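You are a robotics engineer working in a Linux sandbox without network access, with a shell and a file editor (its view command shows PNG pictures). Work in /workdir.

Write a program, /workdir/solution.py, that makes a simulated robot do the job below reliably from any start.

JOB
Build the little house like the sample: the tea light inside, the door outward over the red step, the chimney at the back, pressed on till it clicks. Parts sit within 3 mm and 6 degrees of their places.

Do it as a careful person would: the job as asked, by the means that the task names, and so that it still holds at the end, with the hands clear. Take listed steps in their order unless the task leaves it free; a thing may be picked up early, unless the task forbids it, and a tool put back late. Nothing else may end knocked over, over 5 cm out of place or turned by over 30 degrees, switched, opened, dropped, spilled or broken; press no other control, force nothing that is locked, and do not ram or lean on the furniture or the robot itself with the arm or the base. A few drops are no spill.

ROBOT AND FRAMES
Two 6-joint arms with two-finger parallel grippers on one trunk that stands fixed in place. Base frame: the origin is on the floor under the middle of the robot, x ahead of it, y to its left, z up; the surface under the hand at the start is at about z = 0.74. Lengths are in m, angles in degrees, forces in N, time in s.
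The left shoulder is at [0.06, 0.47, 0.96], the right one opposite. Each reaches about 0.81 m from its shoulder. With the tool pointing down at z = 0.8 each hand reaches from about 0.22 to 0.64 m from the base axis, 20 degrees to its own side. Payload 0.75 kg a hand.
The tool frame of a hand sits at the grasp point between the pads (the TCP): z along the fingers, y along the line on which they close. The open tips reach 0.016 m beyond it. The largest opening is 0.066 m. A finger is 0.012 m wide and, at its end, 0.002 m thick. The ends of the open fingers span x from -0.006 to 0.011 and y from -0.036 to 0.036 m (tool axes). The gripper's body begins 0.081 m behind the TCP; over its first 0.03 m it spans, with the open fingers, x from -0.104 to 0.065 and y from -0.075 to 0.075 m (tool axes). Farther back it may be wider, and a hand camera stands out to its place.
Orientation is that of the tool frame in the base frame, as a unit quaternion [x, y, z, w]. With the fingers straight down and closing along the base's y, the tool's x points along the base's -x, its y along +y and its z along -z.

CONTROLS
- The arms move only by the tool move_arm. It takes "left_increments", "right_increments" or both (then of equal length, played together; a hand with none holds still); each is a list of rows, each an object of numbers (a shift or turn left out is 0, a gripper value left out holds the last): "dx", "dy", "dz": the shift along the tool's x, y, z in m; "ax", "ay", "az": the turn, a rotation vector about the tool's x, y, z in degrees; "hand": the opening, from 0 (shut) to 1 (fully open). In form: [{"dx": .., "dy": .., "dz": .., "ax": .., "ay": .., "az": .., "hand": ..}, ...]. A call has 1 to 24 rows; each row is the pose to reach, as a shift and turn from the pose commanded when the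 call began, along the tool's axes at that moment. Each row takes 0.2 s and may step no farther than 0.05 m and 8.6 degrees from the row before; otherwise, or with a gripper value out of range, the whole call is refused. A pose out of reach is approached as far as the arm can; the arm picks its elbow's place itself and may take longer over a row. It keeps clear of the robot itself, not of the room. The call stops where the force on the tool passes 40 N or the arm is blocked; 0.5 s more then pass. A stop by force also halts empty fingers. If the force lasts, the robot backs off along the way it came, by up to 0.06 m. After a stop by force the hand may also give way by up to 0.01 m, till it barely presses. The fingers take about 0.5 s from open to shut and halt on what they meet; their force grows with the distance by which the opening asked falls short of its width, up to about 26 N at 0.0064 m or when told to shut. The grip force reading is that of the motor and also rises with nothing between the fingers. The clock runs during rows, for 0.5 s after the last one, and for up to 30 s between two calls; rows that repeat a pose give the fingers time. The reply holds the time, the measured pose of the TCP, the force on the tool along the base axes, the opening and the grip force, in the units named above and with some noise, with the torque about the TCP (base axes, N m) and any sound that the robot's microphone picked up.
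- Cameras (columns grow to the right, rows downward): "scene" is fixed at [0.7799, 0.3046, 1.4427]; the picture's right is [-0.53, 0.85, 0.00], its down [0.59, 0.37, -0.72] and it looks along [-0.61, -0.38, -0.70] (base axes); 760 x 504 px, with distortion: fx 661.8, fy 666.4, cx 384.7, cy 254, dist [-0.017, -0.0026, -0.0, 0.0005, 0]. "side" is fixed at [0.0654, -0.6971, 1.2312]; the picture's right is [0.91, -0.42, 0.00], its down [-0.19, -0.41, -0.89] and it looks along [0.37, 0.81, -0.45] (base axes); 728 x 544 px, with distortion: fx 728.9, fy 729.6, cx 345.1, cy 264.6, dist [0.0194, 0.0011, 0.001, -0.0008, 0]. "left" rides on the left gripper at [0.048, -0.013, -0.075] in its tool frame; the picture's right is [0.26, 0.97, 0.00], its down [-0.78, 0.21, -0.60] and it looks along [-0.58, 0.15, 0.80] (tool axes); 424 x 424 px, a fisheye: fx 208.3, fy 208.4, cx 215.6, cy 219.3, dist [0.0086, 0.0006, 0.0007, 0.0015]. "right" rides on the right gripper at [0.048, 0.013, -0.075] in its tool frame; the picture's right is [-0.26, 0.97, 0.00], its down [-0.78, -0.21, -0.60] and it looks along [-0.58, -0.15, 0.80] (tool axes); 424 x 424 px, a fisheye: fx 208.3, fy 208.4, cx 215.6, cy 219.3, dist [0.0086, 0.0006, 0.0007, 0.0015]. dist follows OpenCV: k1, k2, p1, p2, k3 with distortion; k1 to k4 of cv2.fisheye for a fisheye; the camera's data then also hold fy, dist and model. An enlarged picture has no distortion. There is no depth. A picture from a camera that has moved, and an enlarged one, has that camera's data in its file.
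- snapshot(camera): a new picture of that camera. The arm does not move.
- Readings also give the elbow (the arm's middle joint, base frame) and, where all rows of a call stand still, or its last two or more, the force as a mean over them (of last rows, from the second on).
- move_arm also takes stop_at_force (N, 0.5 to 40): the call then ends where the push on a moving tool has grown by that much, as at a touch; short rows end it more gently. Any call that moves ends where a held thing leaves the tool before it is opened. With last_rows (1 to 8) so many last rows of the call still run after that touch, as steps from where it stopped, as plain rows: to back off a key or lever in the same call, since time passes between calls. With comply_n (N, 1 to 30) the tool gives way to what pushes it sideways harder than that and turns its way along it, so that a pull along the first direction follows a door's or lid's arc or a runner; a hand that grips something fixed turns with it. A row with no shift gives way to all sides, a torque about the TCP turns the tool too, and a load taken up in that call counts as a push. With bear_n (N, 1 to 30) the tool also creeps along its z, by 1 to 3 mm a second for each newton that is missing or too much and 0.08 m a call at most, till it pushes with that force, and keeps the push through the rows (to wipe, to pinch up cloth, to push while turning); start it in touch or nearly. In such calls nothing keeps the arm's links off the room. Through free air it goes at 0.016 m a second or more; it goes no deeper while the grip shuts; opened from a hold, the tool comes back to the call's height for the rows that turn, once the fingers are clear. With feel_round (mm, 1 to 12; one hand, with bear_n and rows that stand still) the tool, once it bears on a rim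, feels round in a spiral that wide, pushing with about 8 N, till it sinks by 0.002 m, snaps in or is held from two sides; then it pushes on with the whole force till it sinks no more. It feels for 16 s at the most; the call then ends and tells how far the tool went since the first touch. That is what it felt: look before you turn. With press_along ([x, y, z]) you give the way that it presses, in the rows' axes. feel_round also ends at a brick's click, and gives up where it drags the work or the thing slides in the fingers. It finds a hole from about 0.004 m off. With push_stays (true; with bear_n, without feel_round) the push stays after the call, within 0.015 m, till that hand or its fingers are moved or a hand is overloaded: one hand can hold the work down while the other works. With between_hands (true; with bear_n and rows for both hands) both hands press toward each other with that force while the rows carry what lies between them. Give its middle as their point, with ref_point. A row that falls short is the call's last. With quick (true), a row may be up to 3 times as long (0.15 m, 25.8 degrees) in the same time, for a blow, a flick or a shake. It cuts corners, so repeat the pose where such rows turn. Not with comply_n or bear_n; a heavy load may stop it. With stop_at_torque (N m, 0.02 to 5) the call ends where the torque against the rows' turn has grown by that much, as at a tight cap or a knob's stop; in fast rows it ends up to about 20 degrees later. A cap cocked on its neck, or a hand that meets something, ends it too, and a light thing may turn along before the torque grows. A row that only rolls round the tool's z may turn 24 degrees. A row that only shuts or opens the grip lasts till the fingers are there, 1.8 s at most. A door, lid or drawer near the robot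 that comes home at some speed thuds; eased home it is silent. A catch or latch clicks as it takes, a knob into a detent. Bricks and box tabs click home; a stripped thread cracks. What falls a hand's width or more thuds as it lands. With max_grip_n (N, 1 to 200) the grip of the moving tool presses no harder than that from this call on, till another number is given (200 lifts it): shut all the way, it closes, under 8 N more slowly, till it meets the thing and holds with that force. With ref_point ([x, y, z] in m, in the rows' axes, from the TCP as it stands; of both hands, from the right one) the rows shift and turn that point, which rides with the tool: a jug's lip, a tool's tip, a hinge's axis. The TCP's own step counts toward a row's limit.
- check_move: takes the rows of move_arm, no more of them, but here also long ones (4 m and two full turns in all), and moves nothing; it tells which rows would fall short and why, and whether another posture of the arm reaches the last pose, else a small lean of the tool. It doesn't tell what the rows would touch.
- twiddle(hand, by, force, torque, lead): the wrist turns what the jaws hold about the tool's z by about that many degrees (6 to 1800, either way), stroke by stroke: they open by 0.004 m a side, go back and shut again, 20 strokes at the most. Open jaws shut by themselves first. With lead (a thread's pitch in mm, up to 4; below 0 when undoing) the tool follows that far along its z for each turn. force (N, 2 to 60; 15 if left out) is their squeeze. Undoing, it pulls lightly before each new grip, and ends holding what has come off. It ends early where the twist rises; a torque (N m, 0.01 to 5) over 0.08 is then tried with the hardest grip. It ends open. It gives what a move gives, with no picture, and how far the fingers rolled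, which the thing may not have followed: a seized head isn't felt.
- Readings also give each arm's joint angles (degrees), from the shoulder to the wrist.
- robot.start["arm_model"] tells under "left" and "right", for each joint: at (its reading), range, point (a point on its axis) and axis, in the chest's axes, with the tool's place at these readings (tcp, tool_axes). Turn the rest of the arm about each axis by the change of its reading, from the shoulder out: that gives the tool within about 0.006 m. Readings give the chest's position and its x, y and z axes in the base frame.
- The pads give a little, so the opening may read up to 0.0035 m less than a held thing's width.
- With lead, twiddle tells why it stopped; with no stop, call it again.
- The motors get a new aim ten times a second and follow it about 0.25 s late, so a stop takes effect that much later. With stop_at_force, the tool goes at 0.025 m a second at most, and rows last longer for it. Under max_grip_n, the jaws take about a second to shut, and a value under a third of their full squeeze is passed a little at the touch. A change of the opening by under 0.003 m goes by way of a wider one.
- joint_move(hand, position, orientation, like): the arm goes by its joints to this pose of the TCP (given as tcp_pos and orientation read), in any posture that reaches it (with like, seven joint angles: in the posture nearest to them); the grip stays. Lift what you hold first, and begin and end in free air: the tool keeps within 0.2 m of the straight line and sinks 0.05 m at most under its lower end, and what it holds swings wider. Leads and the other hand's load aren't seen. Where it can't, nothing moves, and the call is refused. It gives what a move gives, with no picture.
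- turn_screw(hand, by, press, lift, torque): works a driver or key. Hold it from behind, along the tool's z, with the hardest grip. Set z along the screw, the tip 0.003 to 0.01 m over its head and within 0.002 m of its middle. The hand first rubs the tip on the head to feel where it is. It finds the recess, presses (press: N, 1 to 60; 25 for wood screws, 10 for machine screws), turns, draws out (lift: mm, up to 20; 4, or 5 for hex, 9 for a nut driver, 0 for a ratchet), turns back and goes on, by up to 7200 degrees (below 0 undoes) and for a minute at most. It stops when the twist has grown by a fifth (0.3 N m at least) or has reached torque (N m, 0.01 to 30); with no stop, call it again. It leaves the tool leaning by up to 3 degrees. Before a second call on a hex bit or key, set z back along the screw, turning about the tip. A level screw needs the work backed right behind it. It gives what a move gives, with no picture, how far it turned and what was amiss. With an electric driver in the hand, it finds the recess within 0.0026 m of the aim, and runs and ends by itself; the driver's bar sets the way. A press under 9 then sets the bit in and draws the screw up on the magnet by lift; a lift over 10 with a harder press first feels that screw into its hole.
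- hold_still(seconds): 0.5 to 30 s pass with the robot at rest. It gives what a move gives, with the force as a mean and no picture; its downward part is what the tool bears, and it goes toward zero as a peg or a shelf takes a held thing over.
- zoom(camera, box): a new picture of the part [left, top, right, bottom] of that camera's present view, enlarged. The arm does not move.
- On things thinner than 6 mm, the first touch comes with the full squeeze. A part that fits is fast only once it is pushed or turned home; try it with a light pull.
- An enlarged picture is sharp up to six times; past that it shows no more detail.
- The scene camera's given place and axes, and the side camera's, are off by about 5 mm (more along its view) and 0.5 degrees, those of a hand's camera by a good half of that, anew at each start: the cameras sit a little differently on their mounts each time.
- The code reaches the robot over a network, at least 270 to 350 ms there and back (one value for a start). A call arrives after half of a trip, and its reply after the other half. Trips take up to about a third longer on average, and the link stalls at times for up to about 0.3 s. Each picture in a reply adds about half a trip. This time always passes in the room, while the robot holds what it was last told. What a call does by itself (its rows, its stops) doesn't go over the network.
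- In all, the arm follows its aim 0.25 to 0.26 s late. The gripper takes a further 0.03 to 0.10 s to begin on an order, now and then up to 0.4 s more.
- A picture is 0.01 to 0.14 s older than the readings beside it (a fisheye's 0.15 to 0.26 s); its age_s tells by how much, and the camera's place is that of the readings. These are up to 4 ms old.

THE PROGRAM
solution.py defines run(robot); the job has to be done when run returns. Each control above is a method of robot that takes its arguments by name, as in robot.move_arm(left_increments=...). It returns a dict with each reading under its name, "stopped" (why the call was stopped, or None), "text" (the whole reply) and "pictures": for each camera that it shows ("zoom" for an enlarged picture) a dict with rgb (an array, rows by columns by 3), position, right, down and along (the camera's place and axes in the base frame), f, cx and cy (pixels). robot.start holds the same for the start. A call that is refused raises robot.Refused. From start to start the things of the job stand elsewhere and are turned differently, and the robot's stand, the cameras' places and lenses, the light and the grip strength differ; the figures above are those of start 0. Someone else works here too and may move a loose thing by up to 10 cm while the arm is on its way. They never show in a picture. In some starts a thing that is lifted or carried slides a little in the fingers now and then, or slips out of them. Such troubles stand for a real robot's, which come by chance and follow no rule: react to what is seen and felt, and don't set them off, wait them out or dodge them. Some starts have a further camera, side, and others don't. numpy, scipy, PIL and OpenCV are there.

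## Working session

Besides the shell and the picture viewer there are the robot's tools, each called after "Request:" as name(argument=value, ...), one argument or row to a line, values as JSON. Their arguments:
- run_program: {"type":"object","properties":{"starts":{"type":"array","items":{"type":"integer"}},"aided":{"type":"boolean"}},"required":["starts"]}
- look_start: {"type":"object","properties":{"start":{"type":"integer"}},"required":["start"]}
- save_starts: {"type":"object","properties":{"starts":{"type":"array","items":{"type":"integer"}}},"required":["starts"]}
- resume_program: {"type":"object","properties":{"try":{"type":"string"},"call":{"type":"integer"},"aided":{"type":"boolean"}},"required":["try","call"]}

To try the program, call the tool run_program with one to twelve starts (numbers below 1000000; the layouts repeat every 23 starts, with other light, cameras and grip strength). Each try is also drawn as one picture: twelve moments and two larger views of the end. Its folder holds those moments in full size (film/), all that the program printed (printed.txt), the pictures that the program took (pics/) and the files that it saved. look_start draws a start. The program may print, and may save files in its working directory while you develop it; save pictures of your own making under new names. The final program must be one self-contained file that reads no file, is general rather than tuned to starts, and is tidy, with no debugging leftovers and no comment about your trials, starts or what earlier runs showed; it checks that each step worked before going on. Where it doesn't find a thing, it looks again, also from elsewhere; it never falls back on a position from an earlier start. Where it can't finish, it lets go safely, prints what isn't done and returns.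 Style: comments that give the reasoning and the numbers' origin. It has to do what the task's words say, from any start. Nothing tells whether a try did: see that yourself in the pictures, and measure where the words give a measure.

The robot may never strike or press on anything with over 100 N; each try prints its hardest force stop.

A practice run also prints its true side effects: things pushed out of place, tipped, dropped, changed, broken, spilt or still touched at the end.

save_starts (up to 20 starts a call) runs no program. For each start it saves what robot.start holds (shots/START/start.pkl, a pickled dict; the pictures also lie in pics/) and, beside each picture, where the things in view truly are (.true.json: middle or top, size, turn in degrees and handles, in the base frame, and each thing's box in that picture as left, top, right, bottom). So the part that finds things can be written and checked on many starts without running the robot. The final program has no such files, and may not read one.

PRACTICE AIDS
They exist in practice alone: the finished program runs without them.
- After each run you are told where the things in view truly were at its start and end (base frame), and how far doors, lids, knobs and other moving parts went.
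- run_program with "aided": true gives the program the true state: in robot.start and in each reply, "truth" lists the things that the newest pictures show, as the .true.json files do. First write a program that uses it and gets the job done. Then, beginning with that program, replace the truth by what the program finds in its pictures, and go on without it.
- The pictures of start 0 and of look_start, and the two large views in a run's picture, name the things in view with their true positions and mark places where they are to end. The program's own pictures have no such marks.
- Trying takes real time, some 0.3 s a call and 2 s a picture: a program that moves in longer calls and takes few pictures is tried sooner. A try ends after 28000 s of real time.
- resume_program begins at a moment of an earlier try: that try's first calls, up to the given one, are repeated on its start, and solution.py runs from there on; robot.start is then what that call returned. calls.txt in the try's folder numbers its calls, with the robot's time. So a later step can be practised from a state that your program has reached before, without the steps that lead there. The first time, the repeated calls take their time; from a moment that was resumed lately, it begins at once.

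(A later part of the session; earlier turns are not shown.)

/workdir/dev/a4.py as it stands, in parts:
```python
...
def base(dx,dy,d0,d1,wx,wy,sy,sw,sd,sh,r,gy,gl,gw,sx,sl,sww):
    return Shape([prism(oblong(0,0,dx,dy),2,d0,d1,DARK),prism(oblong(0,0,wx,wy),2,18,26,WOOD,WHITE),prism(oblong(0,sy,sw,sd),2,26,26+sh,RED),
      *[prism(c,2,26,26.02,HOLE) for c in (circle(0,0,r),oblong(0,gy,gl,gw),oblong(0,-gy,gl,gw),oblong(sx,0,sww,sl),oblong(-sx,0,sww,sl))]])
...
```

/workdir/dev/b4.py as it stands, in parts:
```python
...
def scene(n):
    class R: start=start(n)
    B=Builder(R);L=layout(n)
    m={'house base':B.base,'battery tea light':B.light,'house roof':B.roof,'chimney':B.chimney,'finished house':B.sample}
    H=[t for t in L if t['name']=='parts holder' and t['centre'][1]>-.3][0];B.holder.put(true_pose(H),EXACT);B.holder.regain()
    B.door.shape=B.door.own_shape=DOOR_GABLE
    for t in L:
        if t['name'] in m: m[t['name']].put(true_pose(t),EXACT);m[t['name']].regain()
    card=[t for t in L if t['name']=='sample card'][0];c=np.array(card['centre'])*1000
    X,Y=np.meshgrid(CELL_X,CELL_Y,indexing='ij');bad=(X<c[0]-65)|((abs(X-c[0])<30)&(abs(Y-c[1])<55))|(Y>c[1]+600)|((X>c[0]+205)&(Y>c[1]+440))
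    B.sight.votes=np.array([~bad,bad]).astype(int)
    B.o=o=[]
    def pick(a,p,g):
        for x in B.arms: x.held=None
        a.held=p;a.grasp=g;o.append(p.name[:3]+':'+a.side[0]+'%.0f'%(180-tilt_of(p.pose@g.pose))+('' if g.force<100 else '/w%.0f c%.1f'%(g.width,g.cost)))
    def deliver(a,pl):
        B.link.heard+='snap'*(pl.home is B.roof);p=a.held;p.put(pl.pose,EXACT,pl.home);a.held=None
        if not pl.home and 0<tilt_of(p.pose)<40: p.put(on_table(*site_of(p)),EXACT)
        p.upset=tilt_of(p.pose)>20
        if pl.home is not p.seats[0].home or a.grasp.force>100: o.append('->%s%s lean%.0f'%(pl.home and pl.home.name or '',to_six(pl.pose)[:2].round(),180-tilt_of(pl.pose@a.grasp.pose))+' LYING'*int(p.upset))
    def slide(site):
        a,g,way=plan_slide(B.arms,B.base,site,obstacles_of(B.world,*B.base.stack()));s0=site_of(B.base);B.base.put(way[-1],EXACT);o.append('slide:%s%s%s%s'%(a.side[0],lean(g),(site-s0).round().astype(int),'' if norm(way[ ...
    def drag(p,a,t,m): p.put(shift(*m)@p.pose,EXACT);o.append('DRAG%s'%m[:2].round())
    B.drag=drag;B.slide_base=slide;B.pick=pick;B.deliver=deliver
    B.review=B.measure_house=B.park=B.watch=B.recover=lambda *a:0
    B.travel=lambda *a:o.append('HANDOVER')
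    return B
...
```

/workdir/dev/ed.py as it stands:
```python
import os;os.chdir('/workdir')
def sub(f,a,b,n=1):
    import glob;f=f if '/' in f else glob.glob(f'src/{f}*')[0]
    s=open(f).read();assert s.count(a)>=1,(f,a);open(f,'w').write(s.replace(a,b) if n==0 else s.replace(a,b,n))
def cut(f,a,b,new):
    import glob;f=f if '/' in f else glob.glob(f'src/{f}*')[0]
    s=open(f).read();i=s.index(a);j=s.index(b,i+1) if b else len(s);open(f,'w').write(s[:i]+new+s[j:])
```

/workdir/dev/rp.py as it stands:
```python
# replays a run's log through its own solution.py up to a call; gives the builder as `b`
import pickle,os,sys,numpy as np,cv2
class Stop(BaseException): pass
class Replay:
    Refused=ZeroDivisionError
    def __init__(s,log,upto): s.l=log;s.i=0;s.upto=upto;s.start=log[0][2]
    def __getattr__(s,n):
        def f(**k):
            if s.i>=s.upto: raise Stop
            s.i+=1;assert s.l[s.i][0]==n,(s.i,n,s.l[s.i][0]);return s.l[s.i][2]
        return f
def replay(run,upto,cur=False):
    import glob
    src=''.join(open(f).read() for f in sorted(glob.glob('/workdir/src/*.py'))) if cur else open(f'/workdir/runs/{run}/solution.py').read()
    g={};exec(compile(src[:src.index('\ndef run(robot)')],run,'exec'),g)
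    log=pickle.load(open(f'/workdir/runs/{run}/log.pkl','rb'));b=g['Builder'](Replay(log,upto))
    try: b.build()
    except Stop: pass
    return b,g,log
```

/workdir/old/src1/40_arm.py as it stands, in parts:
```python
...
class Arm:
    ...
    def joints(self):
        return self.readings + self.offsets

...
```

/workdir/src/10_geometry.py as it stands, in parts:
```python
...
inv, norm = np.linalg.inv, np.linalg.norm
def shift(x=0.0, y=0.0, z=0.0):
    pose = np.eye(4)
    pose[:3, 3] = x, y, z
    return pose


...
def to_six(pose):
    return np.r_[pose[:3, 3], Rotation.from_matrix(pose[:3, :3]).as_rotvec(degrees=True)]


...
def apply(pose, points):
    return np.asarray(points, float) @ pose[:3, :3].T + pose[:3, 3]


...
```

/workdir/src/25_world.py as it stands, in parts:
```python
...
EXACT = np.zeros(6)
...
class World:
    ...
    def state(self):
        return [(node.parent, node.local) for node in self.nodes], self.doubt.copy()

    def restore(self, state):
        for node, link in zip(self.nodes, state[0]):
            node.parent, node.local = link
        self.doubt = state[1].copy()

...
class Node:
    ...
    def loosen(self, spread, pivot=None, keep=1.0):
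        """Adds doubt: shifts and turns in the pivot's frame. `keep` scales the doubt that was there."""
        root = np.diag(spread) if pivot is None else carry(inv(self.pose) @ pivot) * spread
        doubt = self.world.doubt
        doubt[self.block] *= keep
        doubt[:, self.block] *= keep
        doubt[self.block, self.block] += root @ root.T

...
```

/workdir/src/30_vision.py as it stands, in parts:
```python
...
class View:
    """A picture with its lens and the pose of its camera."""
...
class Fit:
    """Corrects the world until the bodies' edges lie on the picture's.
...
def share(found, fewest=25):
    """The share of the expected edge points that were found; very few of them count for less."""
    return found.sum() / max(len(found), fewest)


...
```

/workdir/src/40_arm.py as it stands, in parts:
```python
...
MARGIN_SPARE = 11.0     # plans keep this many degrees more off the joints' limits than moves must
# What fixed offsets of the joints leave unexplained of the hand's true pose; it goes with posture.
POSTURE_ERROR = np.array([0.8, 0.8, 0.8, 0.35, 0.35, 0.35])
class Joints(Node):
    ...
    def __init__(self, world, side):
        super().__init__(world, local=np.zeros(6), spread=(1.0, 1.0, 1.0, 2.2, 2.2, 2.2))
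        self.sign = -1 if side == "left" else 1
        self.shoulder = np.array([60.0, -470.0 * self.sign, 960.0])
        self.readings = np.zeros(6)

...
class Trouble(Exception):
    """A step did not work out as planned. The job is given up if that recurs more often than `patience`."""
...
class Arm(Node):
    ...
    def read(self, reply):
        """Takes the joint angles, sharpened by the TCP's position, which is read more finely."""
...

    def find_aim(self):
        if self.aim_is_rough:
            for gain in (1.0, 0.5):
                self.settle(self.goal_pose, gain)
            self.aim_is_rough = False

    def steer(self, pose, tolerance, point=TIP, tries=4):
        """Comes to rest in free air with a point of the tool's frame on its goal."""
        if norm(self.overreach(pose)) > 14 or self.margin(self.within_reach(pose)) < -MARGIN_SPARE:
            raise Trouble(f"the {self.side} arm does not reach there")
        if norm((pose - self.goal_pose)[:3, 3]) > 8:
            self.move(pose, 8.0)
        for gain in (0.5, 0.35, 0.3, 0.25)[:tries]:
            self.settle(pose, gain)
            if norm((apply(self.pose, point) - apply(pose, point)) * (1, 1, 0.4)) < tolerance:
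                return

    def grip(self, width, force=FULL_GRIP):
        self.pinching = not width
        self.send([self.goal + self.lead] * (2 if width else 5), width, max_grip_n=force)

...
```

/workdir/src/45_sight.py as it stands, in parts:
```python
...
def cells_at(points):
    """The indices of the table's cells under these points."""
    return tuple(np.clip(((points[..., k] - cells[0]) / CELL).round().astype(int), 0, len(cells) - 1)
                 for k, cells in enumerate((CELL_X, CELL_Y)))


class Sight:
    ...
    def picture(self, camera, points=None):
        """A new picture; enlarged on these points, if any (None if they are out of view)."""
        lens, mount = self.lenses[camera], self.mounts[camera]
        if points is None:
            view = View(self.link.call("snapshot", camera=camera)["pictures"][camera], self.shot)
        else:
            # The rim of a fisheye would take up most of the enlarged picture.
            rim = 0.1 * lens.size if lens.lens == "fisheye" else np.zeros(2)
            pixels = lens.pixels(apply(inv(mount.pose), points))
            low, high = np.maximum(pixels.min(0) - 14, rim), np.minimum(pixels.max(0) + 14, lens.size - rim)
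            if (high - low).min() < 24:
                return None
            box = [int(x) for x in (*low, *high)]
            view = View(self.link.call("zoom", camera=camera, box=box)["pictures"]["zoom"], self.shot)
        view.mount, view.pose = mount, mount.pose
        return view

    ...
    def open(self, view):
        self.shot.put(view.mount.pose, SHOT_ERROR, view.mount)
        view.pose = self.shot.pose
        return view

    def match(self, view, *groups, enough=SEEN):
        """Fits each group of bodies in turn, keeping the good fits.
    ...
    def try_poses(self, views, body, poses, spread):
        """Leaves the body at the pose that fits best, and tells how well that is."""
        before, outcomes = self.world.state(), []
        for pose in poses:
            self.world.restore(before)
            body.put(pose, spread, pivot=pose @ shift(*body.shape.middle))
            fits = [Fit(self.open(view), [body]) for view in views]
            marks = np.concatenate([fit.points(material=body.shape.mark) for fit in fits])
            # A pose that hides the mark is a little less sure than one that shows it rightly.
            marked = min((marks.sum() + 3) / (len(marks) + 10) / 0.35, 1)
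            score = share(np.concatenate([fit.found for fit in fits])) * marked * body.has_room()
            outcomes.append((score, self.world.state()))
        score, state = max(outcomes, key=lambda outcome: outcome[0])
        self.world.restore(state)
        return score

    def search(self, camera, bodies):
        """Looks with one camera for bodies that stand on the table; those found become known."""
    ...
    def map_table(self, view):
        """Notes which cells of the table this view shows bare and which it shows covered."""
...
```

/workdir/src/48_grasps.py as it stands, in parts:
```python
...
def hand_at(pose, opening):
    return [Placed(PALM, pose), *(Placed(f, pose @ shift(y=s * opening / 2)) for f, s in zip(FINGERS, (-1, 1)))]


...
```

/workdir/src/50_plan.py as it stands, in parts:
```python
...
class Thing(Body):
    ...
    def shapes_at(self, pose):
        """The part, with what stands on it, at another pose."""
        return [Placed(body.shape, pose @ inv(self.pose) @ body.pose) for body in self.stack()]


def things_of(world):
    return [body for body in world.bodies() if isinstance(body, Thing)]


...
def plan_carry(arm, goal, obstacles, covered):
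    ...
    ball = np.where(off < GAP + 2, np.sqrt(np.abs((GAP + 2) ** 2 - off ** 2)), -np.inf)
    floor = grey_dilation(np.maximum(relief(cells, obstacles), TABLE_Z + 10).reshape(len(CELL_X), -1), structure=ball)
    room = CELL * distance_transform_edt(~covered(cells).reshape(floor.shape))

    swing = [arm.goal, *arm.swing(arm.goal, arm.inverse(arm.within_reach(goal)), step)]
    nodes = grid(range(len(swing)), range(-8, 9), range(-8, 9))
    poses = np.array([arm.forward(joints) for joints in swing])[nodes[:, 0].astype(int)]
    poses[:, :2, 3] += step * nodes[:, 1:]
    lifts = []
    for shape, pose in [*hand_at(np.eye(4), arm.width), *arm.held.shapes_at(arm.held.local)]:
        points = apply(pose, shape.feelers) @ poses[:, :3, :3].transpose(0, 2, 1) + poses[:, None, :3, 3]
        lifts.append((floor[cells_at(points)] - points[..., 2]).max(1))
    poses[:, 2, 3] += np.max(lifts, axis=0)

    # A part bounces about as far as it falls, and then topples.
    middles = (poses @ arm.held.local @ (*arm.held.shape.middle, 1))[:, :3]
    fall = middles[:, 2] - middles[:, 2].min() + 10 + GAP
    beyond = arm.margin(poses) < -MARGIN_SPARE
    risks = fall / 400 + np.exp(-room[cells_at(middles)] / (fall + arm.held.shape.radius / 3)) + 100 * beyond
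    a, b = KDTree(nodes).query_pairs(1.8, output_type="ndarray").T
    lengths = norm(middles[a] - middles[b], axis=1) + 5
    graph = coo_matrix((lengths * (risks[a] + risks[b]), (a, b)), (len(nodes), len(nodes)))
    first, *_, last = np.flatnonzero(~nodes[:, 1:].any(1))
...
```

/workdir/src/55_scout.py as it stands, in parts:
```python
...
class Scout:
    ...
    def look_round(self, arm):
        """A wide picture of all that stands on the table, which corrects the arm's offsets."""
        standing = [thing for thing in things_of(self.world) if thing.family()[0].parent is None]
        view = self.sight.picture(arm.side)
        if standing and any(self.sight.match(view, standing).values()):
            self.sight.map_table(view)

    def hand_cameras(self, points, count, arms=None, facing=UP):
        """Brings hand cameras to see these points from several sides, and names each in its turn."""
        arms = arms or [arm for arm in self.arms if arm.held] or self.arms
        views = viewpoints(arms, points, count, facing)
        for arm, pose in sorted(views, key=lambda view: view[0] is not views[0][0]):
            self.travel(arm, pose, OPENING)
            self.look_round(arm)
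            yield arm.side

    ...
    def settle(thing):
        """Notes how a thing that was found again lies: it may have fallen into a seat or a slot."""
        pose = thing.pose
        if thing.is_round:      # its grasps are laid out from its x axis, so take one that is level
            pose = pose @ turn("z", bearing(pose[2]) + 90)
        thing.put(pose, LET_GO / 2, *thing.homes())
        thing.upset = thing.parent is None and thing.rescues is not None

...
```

View /workdir/dev/m.png

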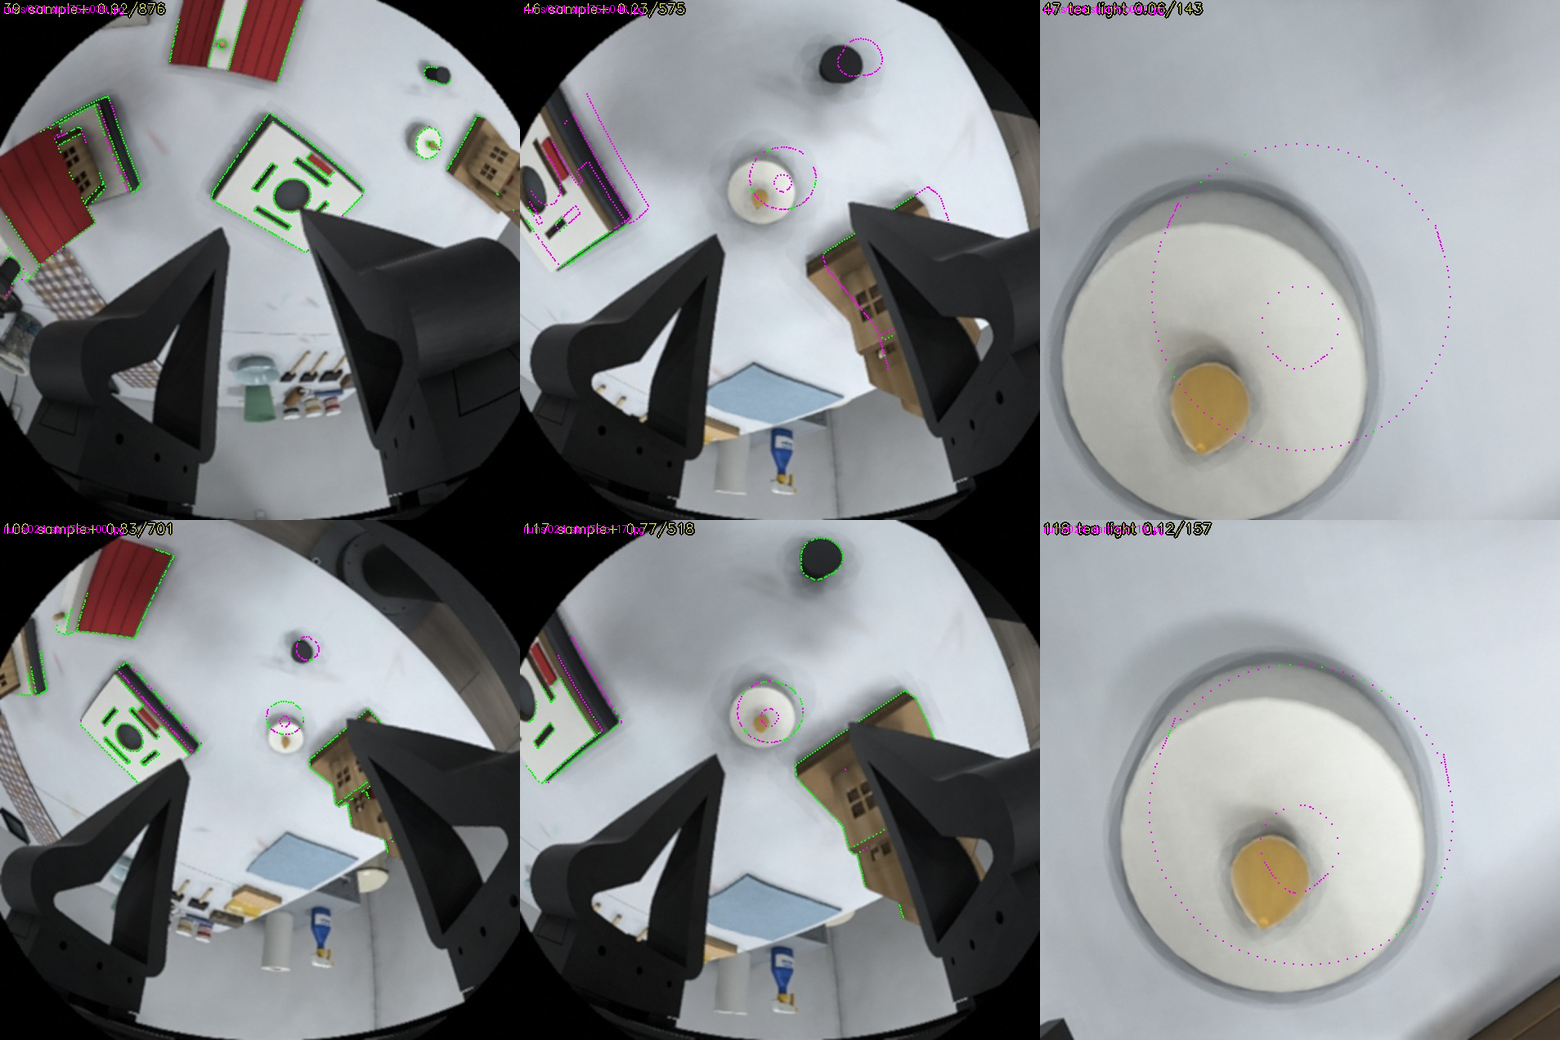

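```bash
cd /workdir && cat src/25_world.py | sed -n 1,107p; cat > /tmp/s1.py <<'EOF'
import glob,re,numpy as np
M=[];W=[]
for f in sorted(glob.glob('/workdir/runs/02[2-4]*/trace.txt')):
    seq=[]
    L=open(f).read().split('\n')
    for l in L:
        m=re.search(r'glide \[(.*)\] push (\S+) w \S+ z (\S+)',l)
        if m and float(m[2])==0 and (not seq or seq[-1][1]==m[3]): seq.append((np.array(m[1].split(),float),m[3],l.split()[0]));continue
        if len(seq)>=3 and (abs(seq[-1][0][2])>2.5 or np.linalg.norm(seq[-1][0][:2])>2.5): print(f[14:25],seq[-1][2],len(seq),seq[0][0],seq[-1][0],seq[-1][1])
        seq=[(np.array(m[1].split(),float),m[3],l.split()[0])] if m and float(m[2])==0 else []
        m=re.search(r'see (left|right)\* \S+ (\S+)/\d+ \[(.*)\]',l)
        if m and int(l.split()[0])>44:
            W.append((float(m[2]),np.linalg.norm(np.array(m[3].split(),float)[:3])))
            if W[-1][0]<.7: print('   WIDE',f[14:25],l[:110])
W=np.array(W);print(len(W),np.percentile(W[:,1],[50,90,99,100]))
EOF
python3 /tmp/s1.py | cut -c1-160
```

```text
# ----------------------------------------------------------------------------------------------
# What is known about the room. Arms, cameras and things form a tree of poses, and one Kalman
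# filter holds the doubt about all of them. So a picture of the base also corrects the arm that
# took it, and a picture of the fingers corrects the camera's mount.
# ----------------------------------------------------------------------------------------------

EXACT = np.zeros(6)
Placed = namedtuple("Placed", "shape pose")     # a shape at a pose that is only thought of


class World:
    def __init__(self):
        self.nodes, self.doubt = [], np.zeros((0, 0))
        self.trunk = Body(self, "trunk", TRUNK, Node(self))

    def state(self):
        return [(node.parent, node.local) for node in self.nodes], self.doubt.copy()

    def restore(self, state):
        for node, link in zip(self.nodes, state[0]):
            node.parent, node.local = link
        self.doubt = state[1].copy()

    def bodies(self):
        return [node for node in self.nodes if isinstance(node, Body) and node.known]


class Node:
    """A pose relative to a parent (or the room). Its error is a small motion in its own frame."""

    def __init__(self, world, parent=None, local=np.eye(4), spread=EXACT):
        self.world, self.parent, self.local = world, parent, local
        self.block = slice(len(world.doubt), len(world.doubt) + 6)
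        world.nodes.append(self)
        world.doubt = np.pad(world.doubt, (0, 6))
        self.loosen(spread)

    @property
    def pose(self):
        return self.parent.pose @ self.local if self.parent else self.local

    def own_rates(self):
        return np.eye(6)

    def nudge(self, error):
        self.local = self.local @ from_six(error)

    def rates(self, frame):
        """How this node moves, in the given frame, with each of the world's errors."""
        rates = self.parent.rates(frame) if self.parent else np.zeros((6, len(self.world.doubt)))
        rates[:, self.block] = carry(inv(frame) @ self.pose) @ self.own_rates()
        return rates

    def loosen(self, spread, pivot=None, keep=1.0):
        """Adds doubt: shifts and turns in the pivot's frame. `keep` scales the doubt that was there."""
        root = np.diag(spread) if pivot is None else carry(inv(self.pose) @ pivot) * spread
        doubt = self.world.doubt
        doubt[self.block] *= keep
        doubt[:, self.block] *= keep
        doubt[self.block, self.block] += root @ root.T

    def put(self, pose, spread, parent=None, pivot=None):
        self.parent, self.local = parent, inv(parent.pose) @ pose if parent else pose
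        self.loosen(spread, pivot, keep=0.0)


class Body(Node):
    """A node with a shape. It counts in pictures and as an obstacle while its place is known."""

    def __init__(self, world, name, shape, parent=None):
        super().__init__(world, parent)
        self.name, self.shape, self.own_shape = name, shape, shape
        self.found = parent is not None
        self.upset = False      # it has fallen, and may lie in any position

    @property
    def known(self):
        return self.found and getattr(self.parent, "known", True)

    @property
    def middle(self):
        return apply(self.pose, self.shape.middle)

    @property
    def corners(self):
        return apply(self.pose, self.shape.corners)

    def stack(self):
        """The body with all that stands on it."""
        return [self] + [body for node in self.world.nodes if node.parent is self for body in node.stack()]

    def family(self):
        """The whole stack that the body belongs to."""
        return self.parent.family() if isinstance(self.parent, Body) else self.stack()

    def lose(self):
        """Until it is found again, the body and what stands on it are sought as one shape."""
        self.put(self.pose, EXACT)
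        self.found = False
        if self.stack()[1:]:
            pieces = [(body.own_shape, inv(self.pose) @ body.pose) for body in self.stack()]
            self.shape = joined(*pieces, mark=self.own_shape.mark or BURNT)

    def regain(self):
        self.found, self.shape = True, self.own_shape


022_start13 134 4 [-1.1 -0.2  3.2] [ 7.2 -6.7 -1.1] 21.5
022_start13 208 4 [-0.3 -1.5 -1.4] [ 0.8 -1.6  3.6] 39.0
   WIDE 022_start13  280  622        see left* sample+ 0.65/333 [-0.4 -0.3  0.3  0.2  0.1 -0. ] 
   WIDE 022_start13  329  731        see right* sample+ 0.00/0 [-0.  0. -0.  0. -0. -0.] 
022_start13 474 3 [-1.5  2.3  2.9] [-1.7 -3.2 -3.6] 11.0
022_start14 105 4 [-0.3 -0.1 -2. ] [13.1  7.1  1.8] 21.5
   WIDE 022_start14  386  783          see left* sample+ 0.65/701 [-0.9  0.1 -2.   0.3  0.3 -0.2] MISS roof,chimney
   WIDE 022_start14  391  794          see right* sample+ 0.47/500 [-0.3 -0.4  0.  -0.1 -0.2 -0.1] MISS roof,chimney
   WIDE 022_start14  397  801    see right* sample+ 0.53/488 [ 0.1  0.6 -0.2  0.  -0.   0.1] MISS base,roof
   WIDE 022_start14  401  811    see left* sample+ 0.55/757 [-2.6 -3.  -1.9 -0.2  0.4 -0.5] MISS roof
   WIDE 022_start14  409  825        see right* sample+ 0.61/609 [ 0.4  1.3 -0.7  0.2 -0.1  0.1] MISS side wall,window gable
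   WIDE 022_start14  416  840        see left* sample+ 0.40/398 [ 0.4 -2.6  0.7 -0.2 -0.1 -0.2] MISS sample,base,tea light,side wa
   WIDE 022_start14  421  857        see left* sample+ 0.59/734 [-0.4 -0.5 -1.1  0.2  0.1 -0.1] MISS tea light,side wall,side wall
   WIDE 022_start14  428  870        see right* sample+ 0.47/498 [ 0.1  0.  -0.5 -0.  -0.1  0.1] MISS side wall,side wall,window g
   WIDE 022_start14  436  894        see right* sample+ 0.59/16 [ 0.6  0.7 -0.   0.  -0.1 -0.1] 
022_start46 97 4 [1.2 0.3 1.9] [ 13.8 -12.9  -0.4] 21.5
022_start46 172 4 [-1.6 -0.2  1.4] [-1.   0.6 -6.5] 39.0
022_start48 175 3 [0.1 0.5 2.3] [ 8.  -5.3 -0.2] 21.5
022_start61 104 4 [ 0.1 -0.  -1.6] [ 9.9 -8.9  1. ] 21.5
022_start61 222 4 [ 0.3  2.2 -0.2] [-0.5  1.5 -6.8] 39.0
   WIDE 022_start61  291  617        see right* sample+ 0.52/648 [ 0.7 -0.8  0.1 -0.1 -0.1 -0.1] MISS roof
022_start62 198 4 [ 0.6  2.2 -2.8] [ 0.8 -0.1  2.6] 39.0
022_start65 102 3 [ 0.9 -1.  -1.8] [ 9.  -7.9 -1.8] 21.5
022_start66 108 4 [1.5 0.5 0.7] [ 2.6 -3.5 -0.3] 21.5
022_start66 369 4 [-1.8  0.6 -5. ] [-1.6  1.4 -2.6] 83.8
   WIDE 022_start66  444  958          see right* sample+ 0.57/1101 [ 3.6 -0.8 -1.  -0.4 -0.2  0.1] MISS base,side wall,side wall,
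   WIDE 022_start66  449  971          see left* sample+ 0.51/957 [ 0.7 -2.6 -0.6 -0.1 -0.  -0.1] MISS base,side wall,side wall,do
   WIDE 022_start66  456  984    see right* sample+ 0.56/1178 [ 2.3 -1.6 -1.7 -0.5 -0.2  0.3] MISS base,tea light,side wall,side w
   WIDE 022_start66  459  989    see right* sample+ 0.51/812 [-1.1  4.4  0.   0.3  0.2  0.4] MISS base,tea light,side wall,side wa
022_start68 100 4 [0.6 1.1 1.9] [ 6.7 -7.9 -0.6] 21.5
022_start68 117 3 [-0.8 -1.4  2.3] [-0.7  0.1 -3.6] 63.1
023_start14 321 3 [ 0.6 -1.2 -3.3] [-0.1  0.4  2.8] 85.0
023_start14 329 4 [-0.9 -0.7 -6.3] [0.5 0.3 3.2] 85.0
   WIDE 023_start47  317  661        see right* sample+ 0.69/331 [-1.2 -0.  -0.2  0.1  0.1  0.1] 
023_start49 72 4 [-2.3  0.8 -4.3] [-0.4 -0.1 -3.1] 33.0
023_start49 118 3 [1.7 1.6 0.6] [12.  -9.9 -0.1] 21.5
023_start50 189 4 [-1.6  0.1 -4.3] [-0.3 -2.6 -2.8] 83.7
023_start53 88 4 [-2.2  0.1 -6. ] [1.1 0.1 3.5] 40.3
023_start53 98 3 [ 0.5 -0.8  3.2] [ 9.7 -8.5  1.1] 21.5
023_start53 234 4 [1.4 0.2 0.7] [-1.1  3.1 -4.1] 41.0
023_start54 183 4 [ 0.8 -1.3  0.9] [ 0.8 -1.2  2.7] 41.0
023_start55 51 4 [-1.5 -0.1 -1.9] [-0.3  0.3 -2.6] 29.3
023_start55 116 4 [ 0.9 -0.6 -0.8] [10.7 -9.5 -1. ] 21.5
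023_start55 214 3 [-0.9  1.   1.3] [-0.3 -0.3 -2.6] 102.0
023_start57 121 4 [-0.4  0.4  1.3] [ 9.1 -9.2 -0.6] 21.5
023_start71 68 4 [1.4 1.4 2.5] [-1.   0.  -3.5] 33.0
   WIDE 024_start51   63   94    see left* sample+ 0.63/87 [-2.4 -1.1 -6.   0.1  0.5 -0.1] MISS chimney
   WIDE 024_start51  396  751        see left* sample+ 0.65/199 [-0.1 -0.1  0.1  0.1  0.   0. ] 
024_start70 7 4 [-1.6  1.6  0.5] [1.1 0.4 2.7] 304.2
024_start70 121 3 [-0.8  0.3  1.5] [-0.8 -3.  -4. ] 61.0
024_start70 178 4 [-1.8  0.5 -3.4] [-1.   1.8 -4.3] 41.0
   WIDE 024_start70  409  901        see right* sample+ 0.67/318 [-1.8  0.1  0.3  0.2  0.2  0.1] 
024_start72 114 4 [1.5 1.5 0.6] [ 17.7 -14.    1.2] 21.5
024_start73 162 3 [1.1 0.6 1.8] [ 4.9 -6.9 -1.7] 21.5
   WIDE 024_start75   46   82      see right* sample+ 0.23/575 [-0.5  2.3  1.3  0.3 -0.1  0.1] MISS holder,base,tea light,chimney
024_start75 59 4 [2.2 2.8 4.5] [2.3 1.7 4.5] 20.8
024_start75 62 3 [ 7.   4.4 16. ] [ 8.6  6.2 16. ] 8.8
   WIDE 024_start75   70  136      see right* sample+ 0.17/546 [-0.3  2.9  0.1  0.2  0.   0.3] MISS holder,base,tea light,chimney
024_start75 78 4 [-0.6 -2.  -3.7] [-1.6 -1.3 -3.8] 28.8
024_start75 86 4 [1.9 1.6 4. ] [3.  1.3 3.6] 20.8
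024_start76 118 4 [1.6 0.5 2.3] [11.7 -9.4  0.2] 21.5
   WIDE 024_start76  252  503        see left* sample+ 0.68/638 [ 0.8  0.  -0.1  0.1  0.1  0. ] 
   WIDE 024_start81  261  560        see right* sample+ 0.59/814 [-2.5  2.3 -1.1 -0.   0.6  0.1] MISS roof
024_start82 102 4 [-1.3  0.3 -0.2] [ 11.5 -11.7  -1. ] 21.5
024_start82 163 3 [ 0.2 -0.2 -2.1] [ 3.3 -4.9 -2.1] 21.5
024_start82 181 3 [ 0.5 -0.6  1.2] [ 2.1 -6.  -0.5] 21.5
024_start82 259 3 [0.7 0.6 2.7] [ 8.7 -9.1 -1. ] 21.5
024_start88 101 4 [ 0.6 -0.7 -1.1] [ 9.6 -7.2  0.3] 21.5
024_start91 210 3 [-0.3 -0.4  1.9] [ 0.7 -0.1 -3.4] 90.0
024_start91 252 3 [-1.3  1.  -1.8] [-1.7  3.4 -2.5] 90.0
024_start91 375 4 [-1.3 -0.4 -2.1] [3. 1. 3.] 159.8
973 [ 1.61554944  3.78284772 11.13923252 56.00982057]
```

```bash
cd /workdir && cat > /tmp/r1.py <<'EOF'
exec(open('/workdir/dev/rp.py').read());np.set_printoptions(precision=1,suppress=True,linewidth=200)
b,g,log=replay('024_start75',46)
globals().update({k:v for k,v in g.items() if not k.startswith('__')})
arm=b.arms[1];standing=[t for t in things_of(b.world)]
print('q',arm.joints.readings,'at 39',np.delete(log[38][2]['right_joint angles'],2))
s0=b.world.state()
print('cal',arm.joints.local,np.sqrt(np.diag(b.world.doubt)[arm.joints.block]),to_six(b.base.pose))
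for name,j,p in (('none',0,0),('j.5',.5,0),('j1',1,0),('p3',0,3),('p6',0,6),('j.5p3',.5,3)):
    b.world.restore(s0)
    v=View(log[46][2]['pictures']['right'],b.sight.shot);v.mount=arm.eye
    arm.joints.loosen(j*np.array((1,1,1,2.2,2.2,2.2)));arm.loosen(p*POSTURE_ERROR)
    p0=arm.pose;f=Fit(b.sight.open(v),standing)
    print(name,'%.2f'%share(f.found),'used %.1f'%norm(f.play.used),to_six(inv(p0)@arm.pose),arm.joints.local,to_six(arm.local),to_six(b.base.pose)[:2])
b,g,log=replay('024_start75',440)
print([a.joints.local for a in b.arms],g['to_six'](b.base.pose),[g['to_six'](g['inv'](b.sight.lenses[c].stated_pose)@b.sight.mounts[c].pose) for c in b.sight.fixed])
EOF
time python3 /tmp/r1.py 2>&1 | tail -12
```

```text
Traceback (most recent call last):
  File "/tmp/r1.py", line 5, in <module>
    print('q',arm.joints.readings,'at 39',np.delete(log[38][2]['right_joint angles'],2))
                                                    ~~~~~~~~~~^^^^^^^^^^^^^^^^^^^^^^
KeyError: 'right_joint angles'
real	0m16.751s
user	0m24.764s
sys	0m0.872s
```

```bash
cd /workdir && sed -i 's/log\[38\]/log[37]/' /tmp/r1.py && time python3 /tmp/r1.py 2>&1 | tail -12
```

```text
q [49.5 33.2 89.3 -1.7 58.9 -8. ] at 39 [ 21.8   7.2 106.8   2.7  61.1  -5.2]
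cal [-1.8 -2.5  2.8  1.1 -1.8 -2.7] [0.3 0.3 0.4 0.4 0.5 0.7] [ 462.1 -277.9  740.    -0.    -0.  -114.5]
none 0.23 used 2.0 [ 0.7  0.1  0.8 -0.3  0.2  0.2] [-1.9 -2.4  2.7  1.3 -1.6 -2.8] [ 0.7 -0.   0.1 -0.2 -0.2  0. ] [ 462.9 -276. ]
j.5 0.97 used 3.7 [ 2.3 12.7  5.8 -0.   0.6  0.1] [-0.3 -2.2  3.5  1.2 -2.  -1.2] [ 0.5  0.1  0.1  0.  -0.3  0. ] [ 464.  -277.5]
j1 0.97 used 2.6 [ 3.1 13.3  6.   0.2  0.4  0.2] [-0.1 -2.4  4.1  0.9 -2.6 -0.7] [ 0.5 -0.   0.  -0.  -0.3 -0. ] [ 463.6 -278. ]
p3 0.97 used 5.4 [ 2.1 12.1  5.9  0.2  0.1  0.3] [-1.4 -2.3  2.6  0.9 -1.8 -2.1] [ 3.5  9.8  4.9 -0.1 -0.2  0.1] [ 464.4 -277.4]
p6 0.98 used 3.2 [ 3.5 13.1  6.   0.3  0.1  0.2] [-1.7 -2.4  2.7  1.  -1.8 -2.5] [ 4.2 12.4  5.7  0.1 -0.2  0.2] [ 463.5 -278.1]
j.5p3 0.97 used 3.1 [ 3.4 13.2  6.   0.2  0.2  0.2] [-0.8 -2.1  3.2  1.9 -1.6 -2.2] [ 1.4  2.7  1.1  0.9 -0.9  0.2] [ 463.6 -278.1]
Trouble: the fingers missed the tea light.
Trouble: the right arm stopped in row 4 (right hand): the force on the tool passed its limit at 43 N (the readings are from after the stop); the commanded pose is now the measured one.
[array([-0.7, -0.2, -0.5,  1.5, -0.9,  1.2]), array([-0.7, -0.4,  0.5,  1.4, -2. , -1.3])] [ 471.9 -266.1  740.    -0.    -0.  -115.1] [array([-11.1,   7.7,  -5.9,  -0.3,   0.4,  -0. ]), array([-4.3,  4. ,  0.6, -0.3,  0.1, -0. ])]
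real	1m34.535s
user	2m28.370s
sys	0m4.858s
```

```bash
cd /workdir && cp -r src old/src_v4 && cat > /tmp/e2.py <<'EOF'
exec(open('/workdir/dev/ed.py').read())
sub('25','''    def lose(self):''','''    def tie_to(self, camera):
        """A body that was placed on the table by a camera's picture errs with that camera."""
        rates, ray = camera.rates(self.pose), apply(inv(self.pose), camera.pose[:3, 3])
        rates[:3] -= np.outer(ray / ray[2], rates[2])
        rates[3:5] = 0
        mix = np.eye(len(self.world.doubt))
        mix[self.block] += rates
        self.world.doubt = mix @ self.world.doubt @ mix.T

    def lose(self):''')
sub('45','''pivot=pose @ shift(*body.shape.middle))
''','''pivot=pose @ shift(*body.shape.middle))
            body.tie_to(views[0].mount)
''')
sub('40','''        super().__init__(world, local=np.zeros(6), spread=(1.0, 1.0, 1.0, 2.2, 2.2, 2.2))''','''        super().__init__(world, local=np.zeros(6), spread=JOINT_ERROR)''')
sub('40','''# What fixed offsets''','''JOINT_ERROR = np.array([1.0, 1.0, 1.0, 2.2, 2.2, 2.2])  # adds up to the 2 to 6 degrees told of the hand
# What fixed offsets''')
cut('55','''        view = self.sight.picture(arm.side)
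''','''    def hand_cameras''','''        view, state = self.sight.picture(arm.side), self.world.state()
        for doubt in (EXACT, JOINT_ERROR / 2) if standing else ():
            arm.joints.loosen(doubt)
            if any(self.sight.match(view, standing).values()):
                self.sight.map_table(view)
                return
        self.world.restore(state)

''')
# blocked hand
cut('40','''        for gain in (0.5, 0.35, 0.3, 0.25)[:tries]:''','''    def grip(''','''        misses = []
        for gain in (0.5, 0.35, 0.3, 0.25)[:tries]:
            self.settle(pose, gain)
            misses.append(apply(self.pose, point) - apply(self.goal_pose, point))
            if norm(misses[-1] * (1, 1, 0.4)) < tolerance:
                return
            # Friction leaves the hand now on one side, now on the other; what blocks it, always on the same.
            if norm(sum(misses)) > 14:
                raise Trouble(f"something is in the way of the {self.side} hand")

''')
cut('40','''    def find_aim(self):''','''    def steer(''','''    def find_aim(self):
        for gain in (1.0, 0.5) * self.aim_is_rough:
            self.settle(self.goal_pose, gain)
        self.aim_is_rough = False

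''')
sub('40','''            if norm(sum(misses)) > 14:
''','''            if norm(sum(misses)) > 14:
                self.aim_is_rough = True
''')
# memory
cut('50','''    lifts = []
''','''    # A part bounces''','''    feelers = np.vstack([apply(pose, shape.feelers)
                         for shape, pose in [*hand_at(np.eye(4), arm.width), *arm.held.shapes_at(arm.held.local)]])
    for some in np.split(poses, len(swing)):
        points = feelers @ some[0, :3, :3].T + some[:, None, :3, 3]
        some[:, 2, 3] += (floor[cells_at(points)] - points[..., 2]).max(1)

''')
EOF
python3 /tmp/e2.py; cat > /tmp/r2.py <<'EOF'
exec(open('/workdir/dev/rp.py').read());np.set_printoptions(precision=1,suppress=True,linewidth=200)
for run in sys.argv[1:]:
  for cur in (0,1):
    log=pickle.load(open(f'/workdir/runs/{run}/log.pkl','rb'))
    n=[i for i,e in enumerate(log) if e[0]=='snapshot' and e[1]['camera'] in('left','right')][4]
    try: b,g,log=replay(run,n,cur)
    except AssertionError as e: print(run,e);continue
    T=[t for t in log[0][2]['truth'] if t['name']=='house base'][0]
    print(run,cur,n,g['to_six'](b.base.pose)[:2]-np.array(T['centre'][:2])*1000,np.sqrt(np.diag(b.world.doubt)[b.base.block])[:2],*[a.joints.local for a in b.arms],*[g['to_six'](a.local)[:3] for a in b.arms],flush=True)
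EOF
python3 /tmp/r2.py 024_start75 024_start72 024_start73 024_start76 024_start81 024_start85 024_start88 2>&1 | tail -20
```

```text
024_start75 0 46 [ -4.9 -13.9] [1.9 1.9] [ 1.   0.7 -2.   1.6 -0.4  3.1] [-1.8 -2.5  2.8  1.1 -1.8 -2.7] [-0.1 -0.1 -0. ] [ 0.4 -0.1  0. ]
024_start75 1 46 [6.6 0.8] [1.7 2. ] [-0.8 -0.7  0.4  1.4 -1.   1.5] [-0.1 -0.3  0.   1.  -1.7 -0.8] [0.1 0.  0. ] [0.2 0.3 0.2]
024_start72 0 58 [-2.3 -1.6] [1.4 1.4] [-1.  -0.2 -0.1  2.4  1.7 -1.4] [-0.2 -0.7  1.   0.7 -0.1  1.4] [-0.2  0.   0.3] [0.1 0.  0. ]
024_start72 (57, 'snapshot', 'move_arm')
024_start73 0 81 [-5.6  3.4] [1.2 1.3] [-1.  -1.4  2.   4.1  0.4  1.4] [-0.7 -0.8  1.   5.4 -1.5  0.6] [ 0.5 -0.1  0.1] [ 0.1 -0.   0. ]
024_start73 (35, 'zoom', 'move_arm')
024_start76 0 48 [0.7 4.2] [1.4 1.3] [-0.7 -0.8  0.9  0.9 -0.9 -2.1] [-1.1 -0.3 -0.   3.3  0.1  1.4] [0.1 0.1 0. ] [-0.   0.  -0.3]
024_start76 1 48 [-0.1  2. ] [2.3 2.1] [-0.3 -0.6  0.7  1.  -0.8 -1.6] [-1.2 -0.6  0.4  3.3  0.1  1.2] [0.1 0.  0. ] [ 0.1  0.1 -0.3]
024_start81 0 45 [ 0.9 -0.4] [1.2 1.2] [ 1.5  1.4 -2.1 -5.6  1.3  6.4] [ 1.3  0.2 -0.5 -3.5 -0.1  0.8] [-0.1 -0.1 -0.1] [-0.1  0.2 -0.3]
024_start81 1 45 [-2.   3.1] [2.  1.8] [ 1.5  0.8 -1.  -5.4  1.3  6.7] [ 1.7  0.3 -0.8 -3.5  0.   1.1] [-0.  -0.1 -0. ] [-0.2  0.2 -0.3]
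024_start85 0 45 [ 2.6 -1.4] [1.  1.1] [-0.2  0.4 -0.7 -1.2  1.  -1.7] [-0.9 -1.   1.1  2.9 -1.2  5.6] [-0. -0. -0.] [ 0.1  0.1 -0.5]
024_start85 1 45 [3.5 2. ] [1.7 2. ] [-0.4  0.1 -0.  -1.3  0.8 -1.7] [-0.9 -0.5  0.3  3.1 -1.   5.4] [-0.  0. -0.] [-0.1 -0.2 -0.4]
024_start88 0 45 [ 0.1 -0.7] [1. 1.] [-0.  -0.5  0.4  1.3 -0.6  1.3] [-0.6 -0.6  0.8  2.3 -1.  -2.1] [0. 0. 0.] [ 0.2  0.7 -0.2]
024_start88 1 45 [3.3 1.5] [1.7 1.8] [-0.4 -0.6  0.6  1.1 -0.7  1. ] [-0.7 -0.1 -0.1  2.5 -0.8 -2.4] [0.1 0.  0. ] [ 0.1  0.3 -0.2]
```

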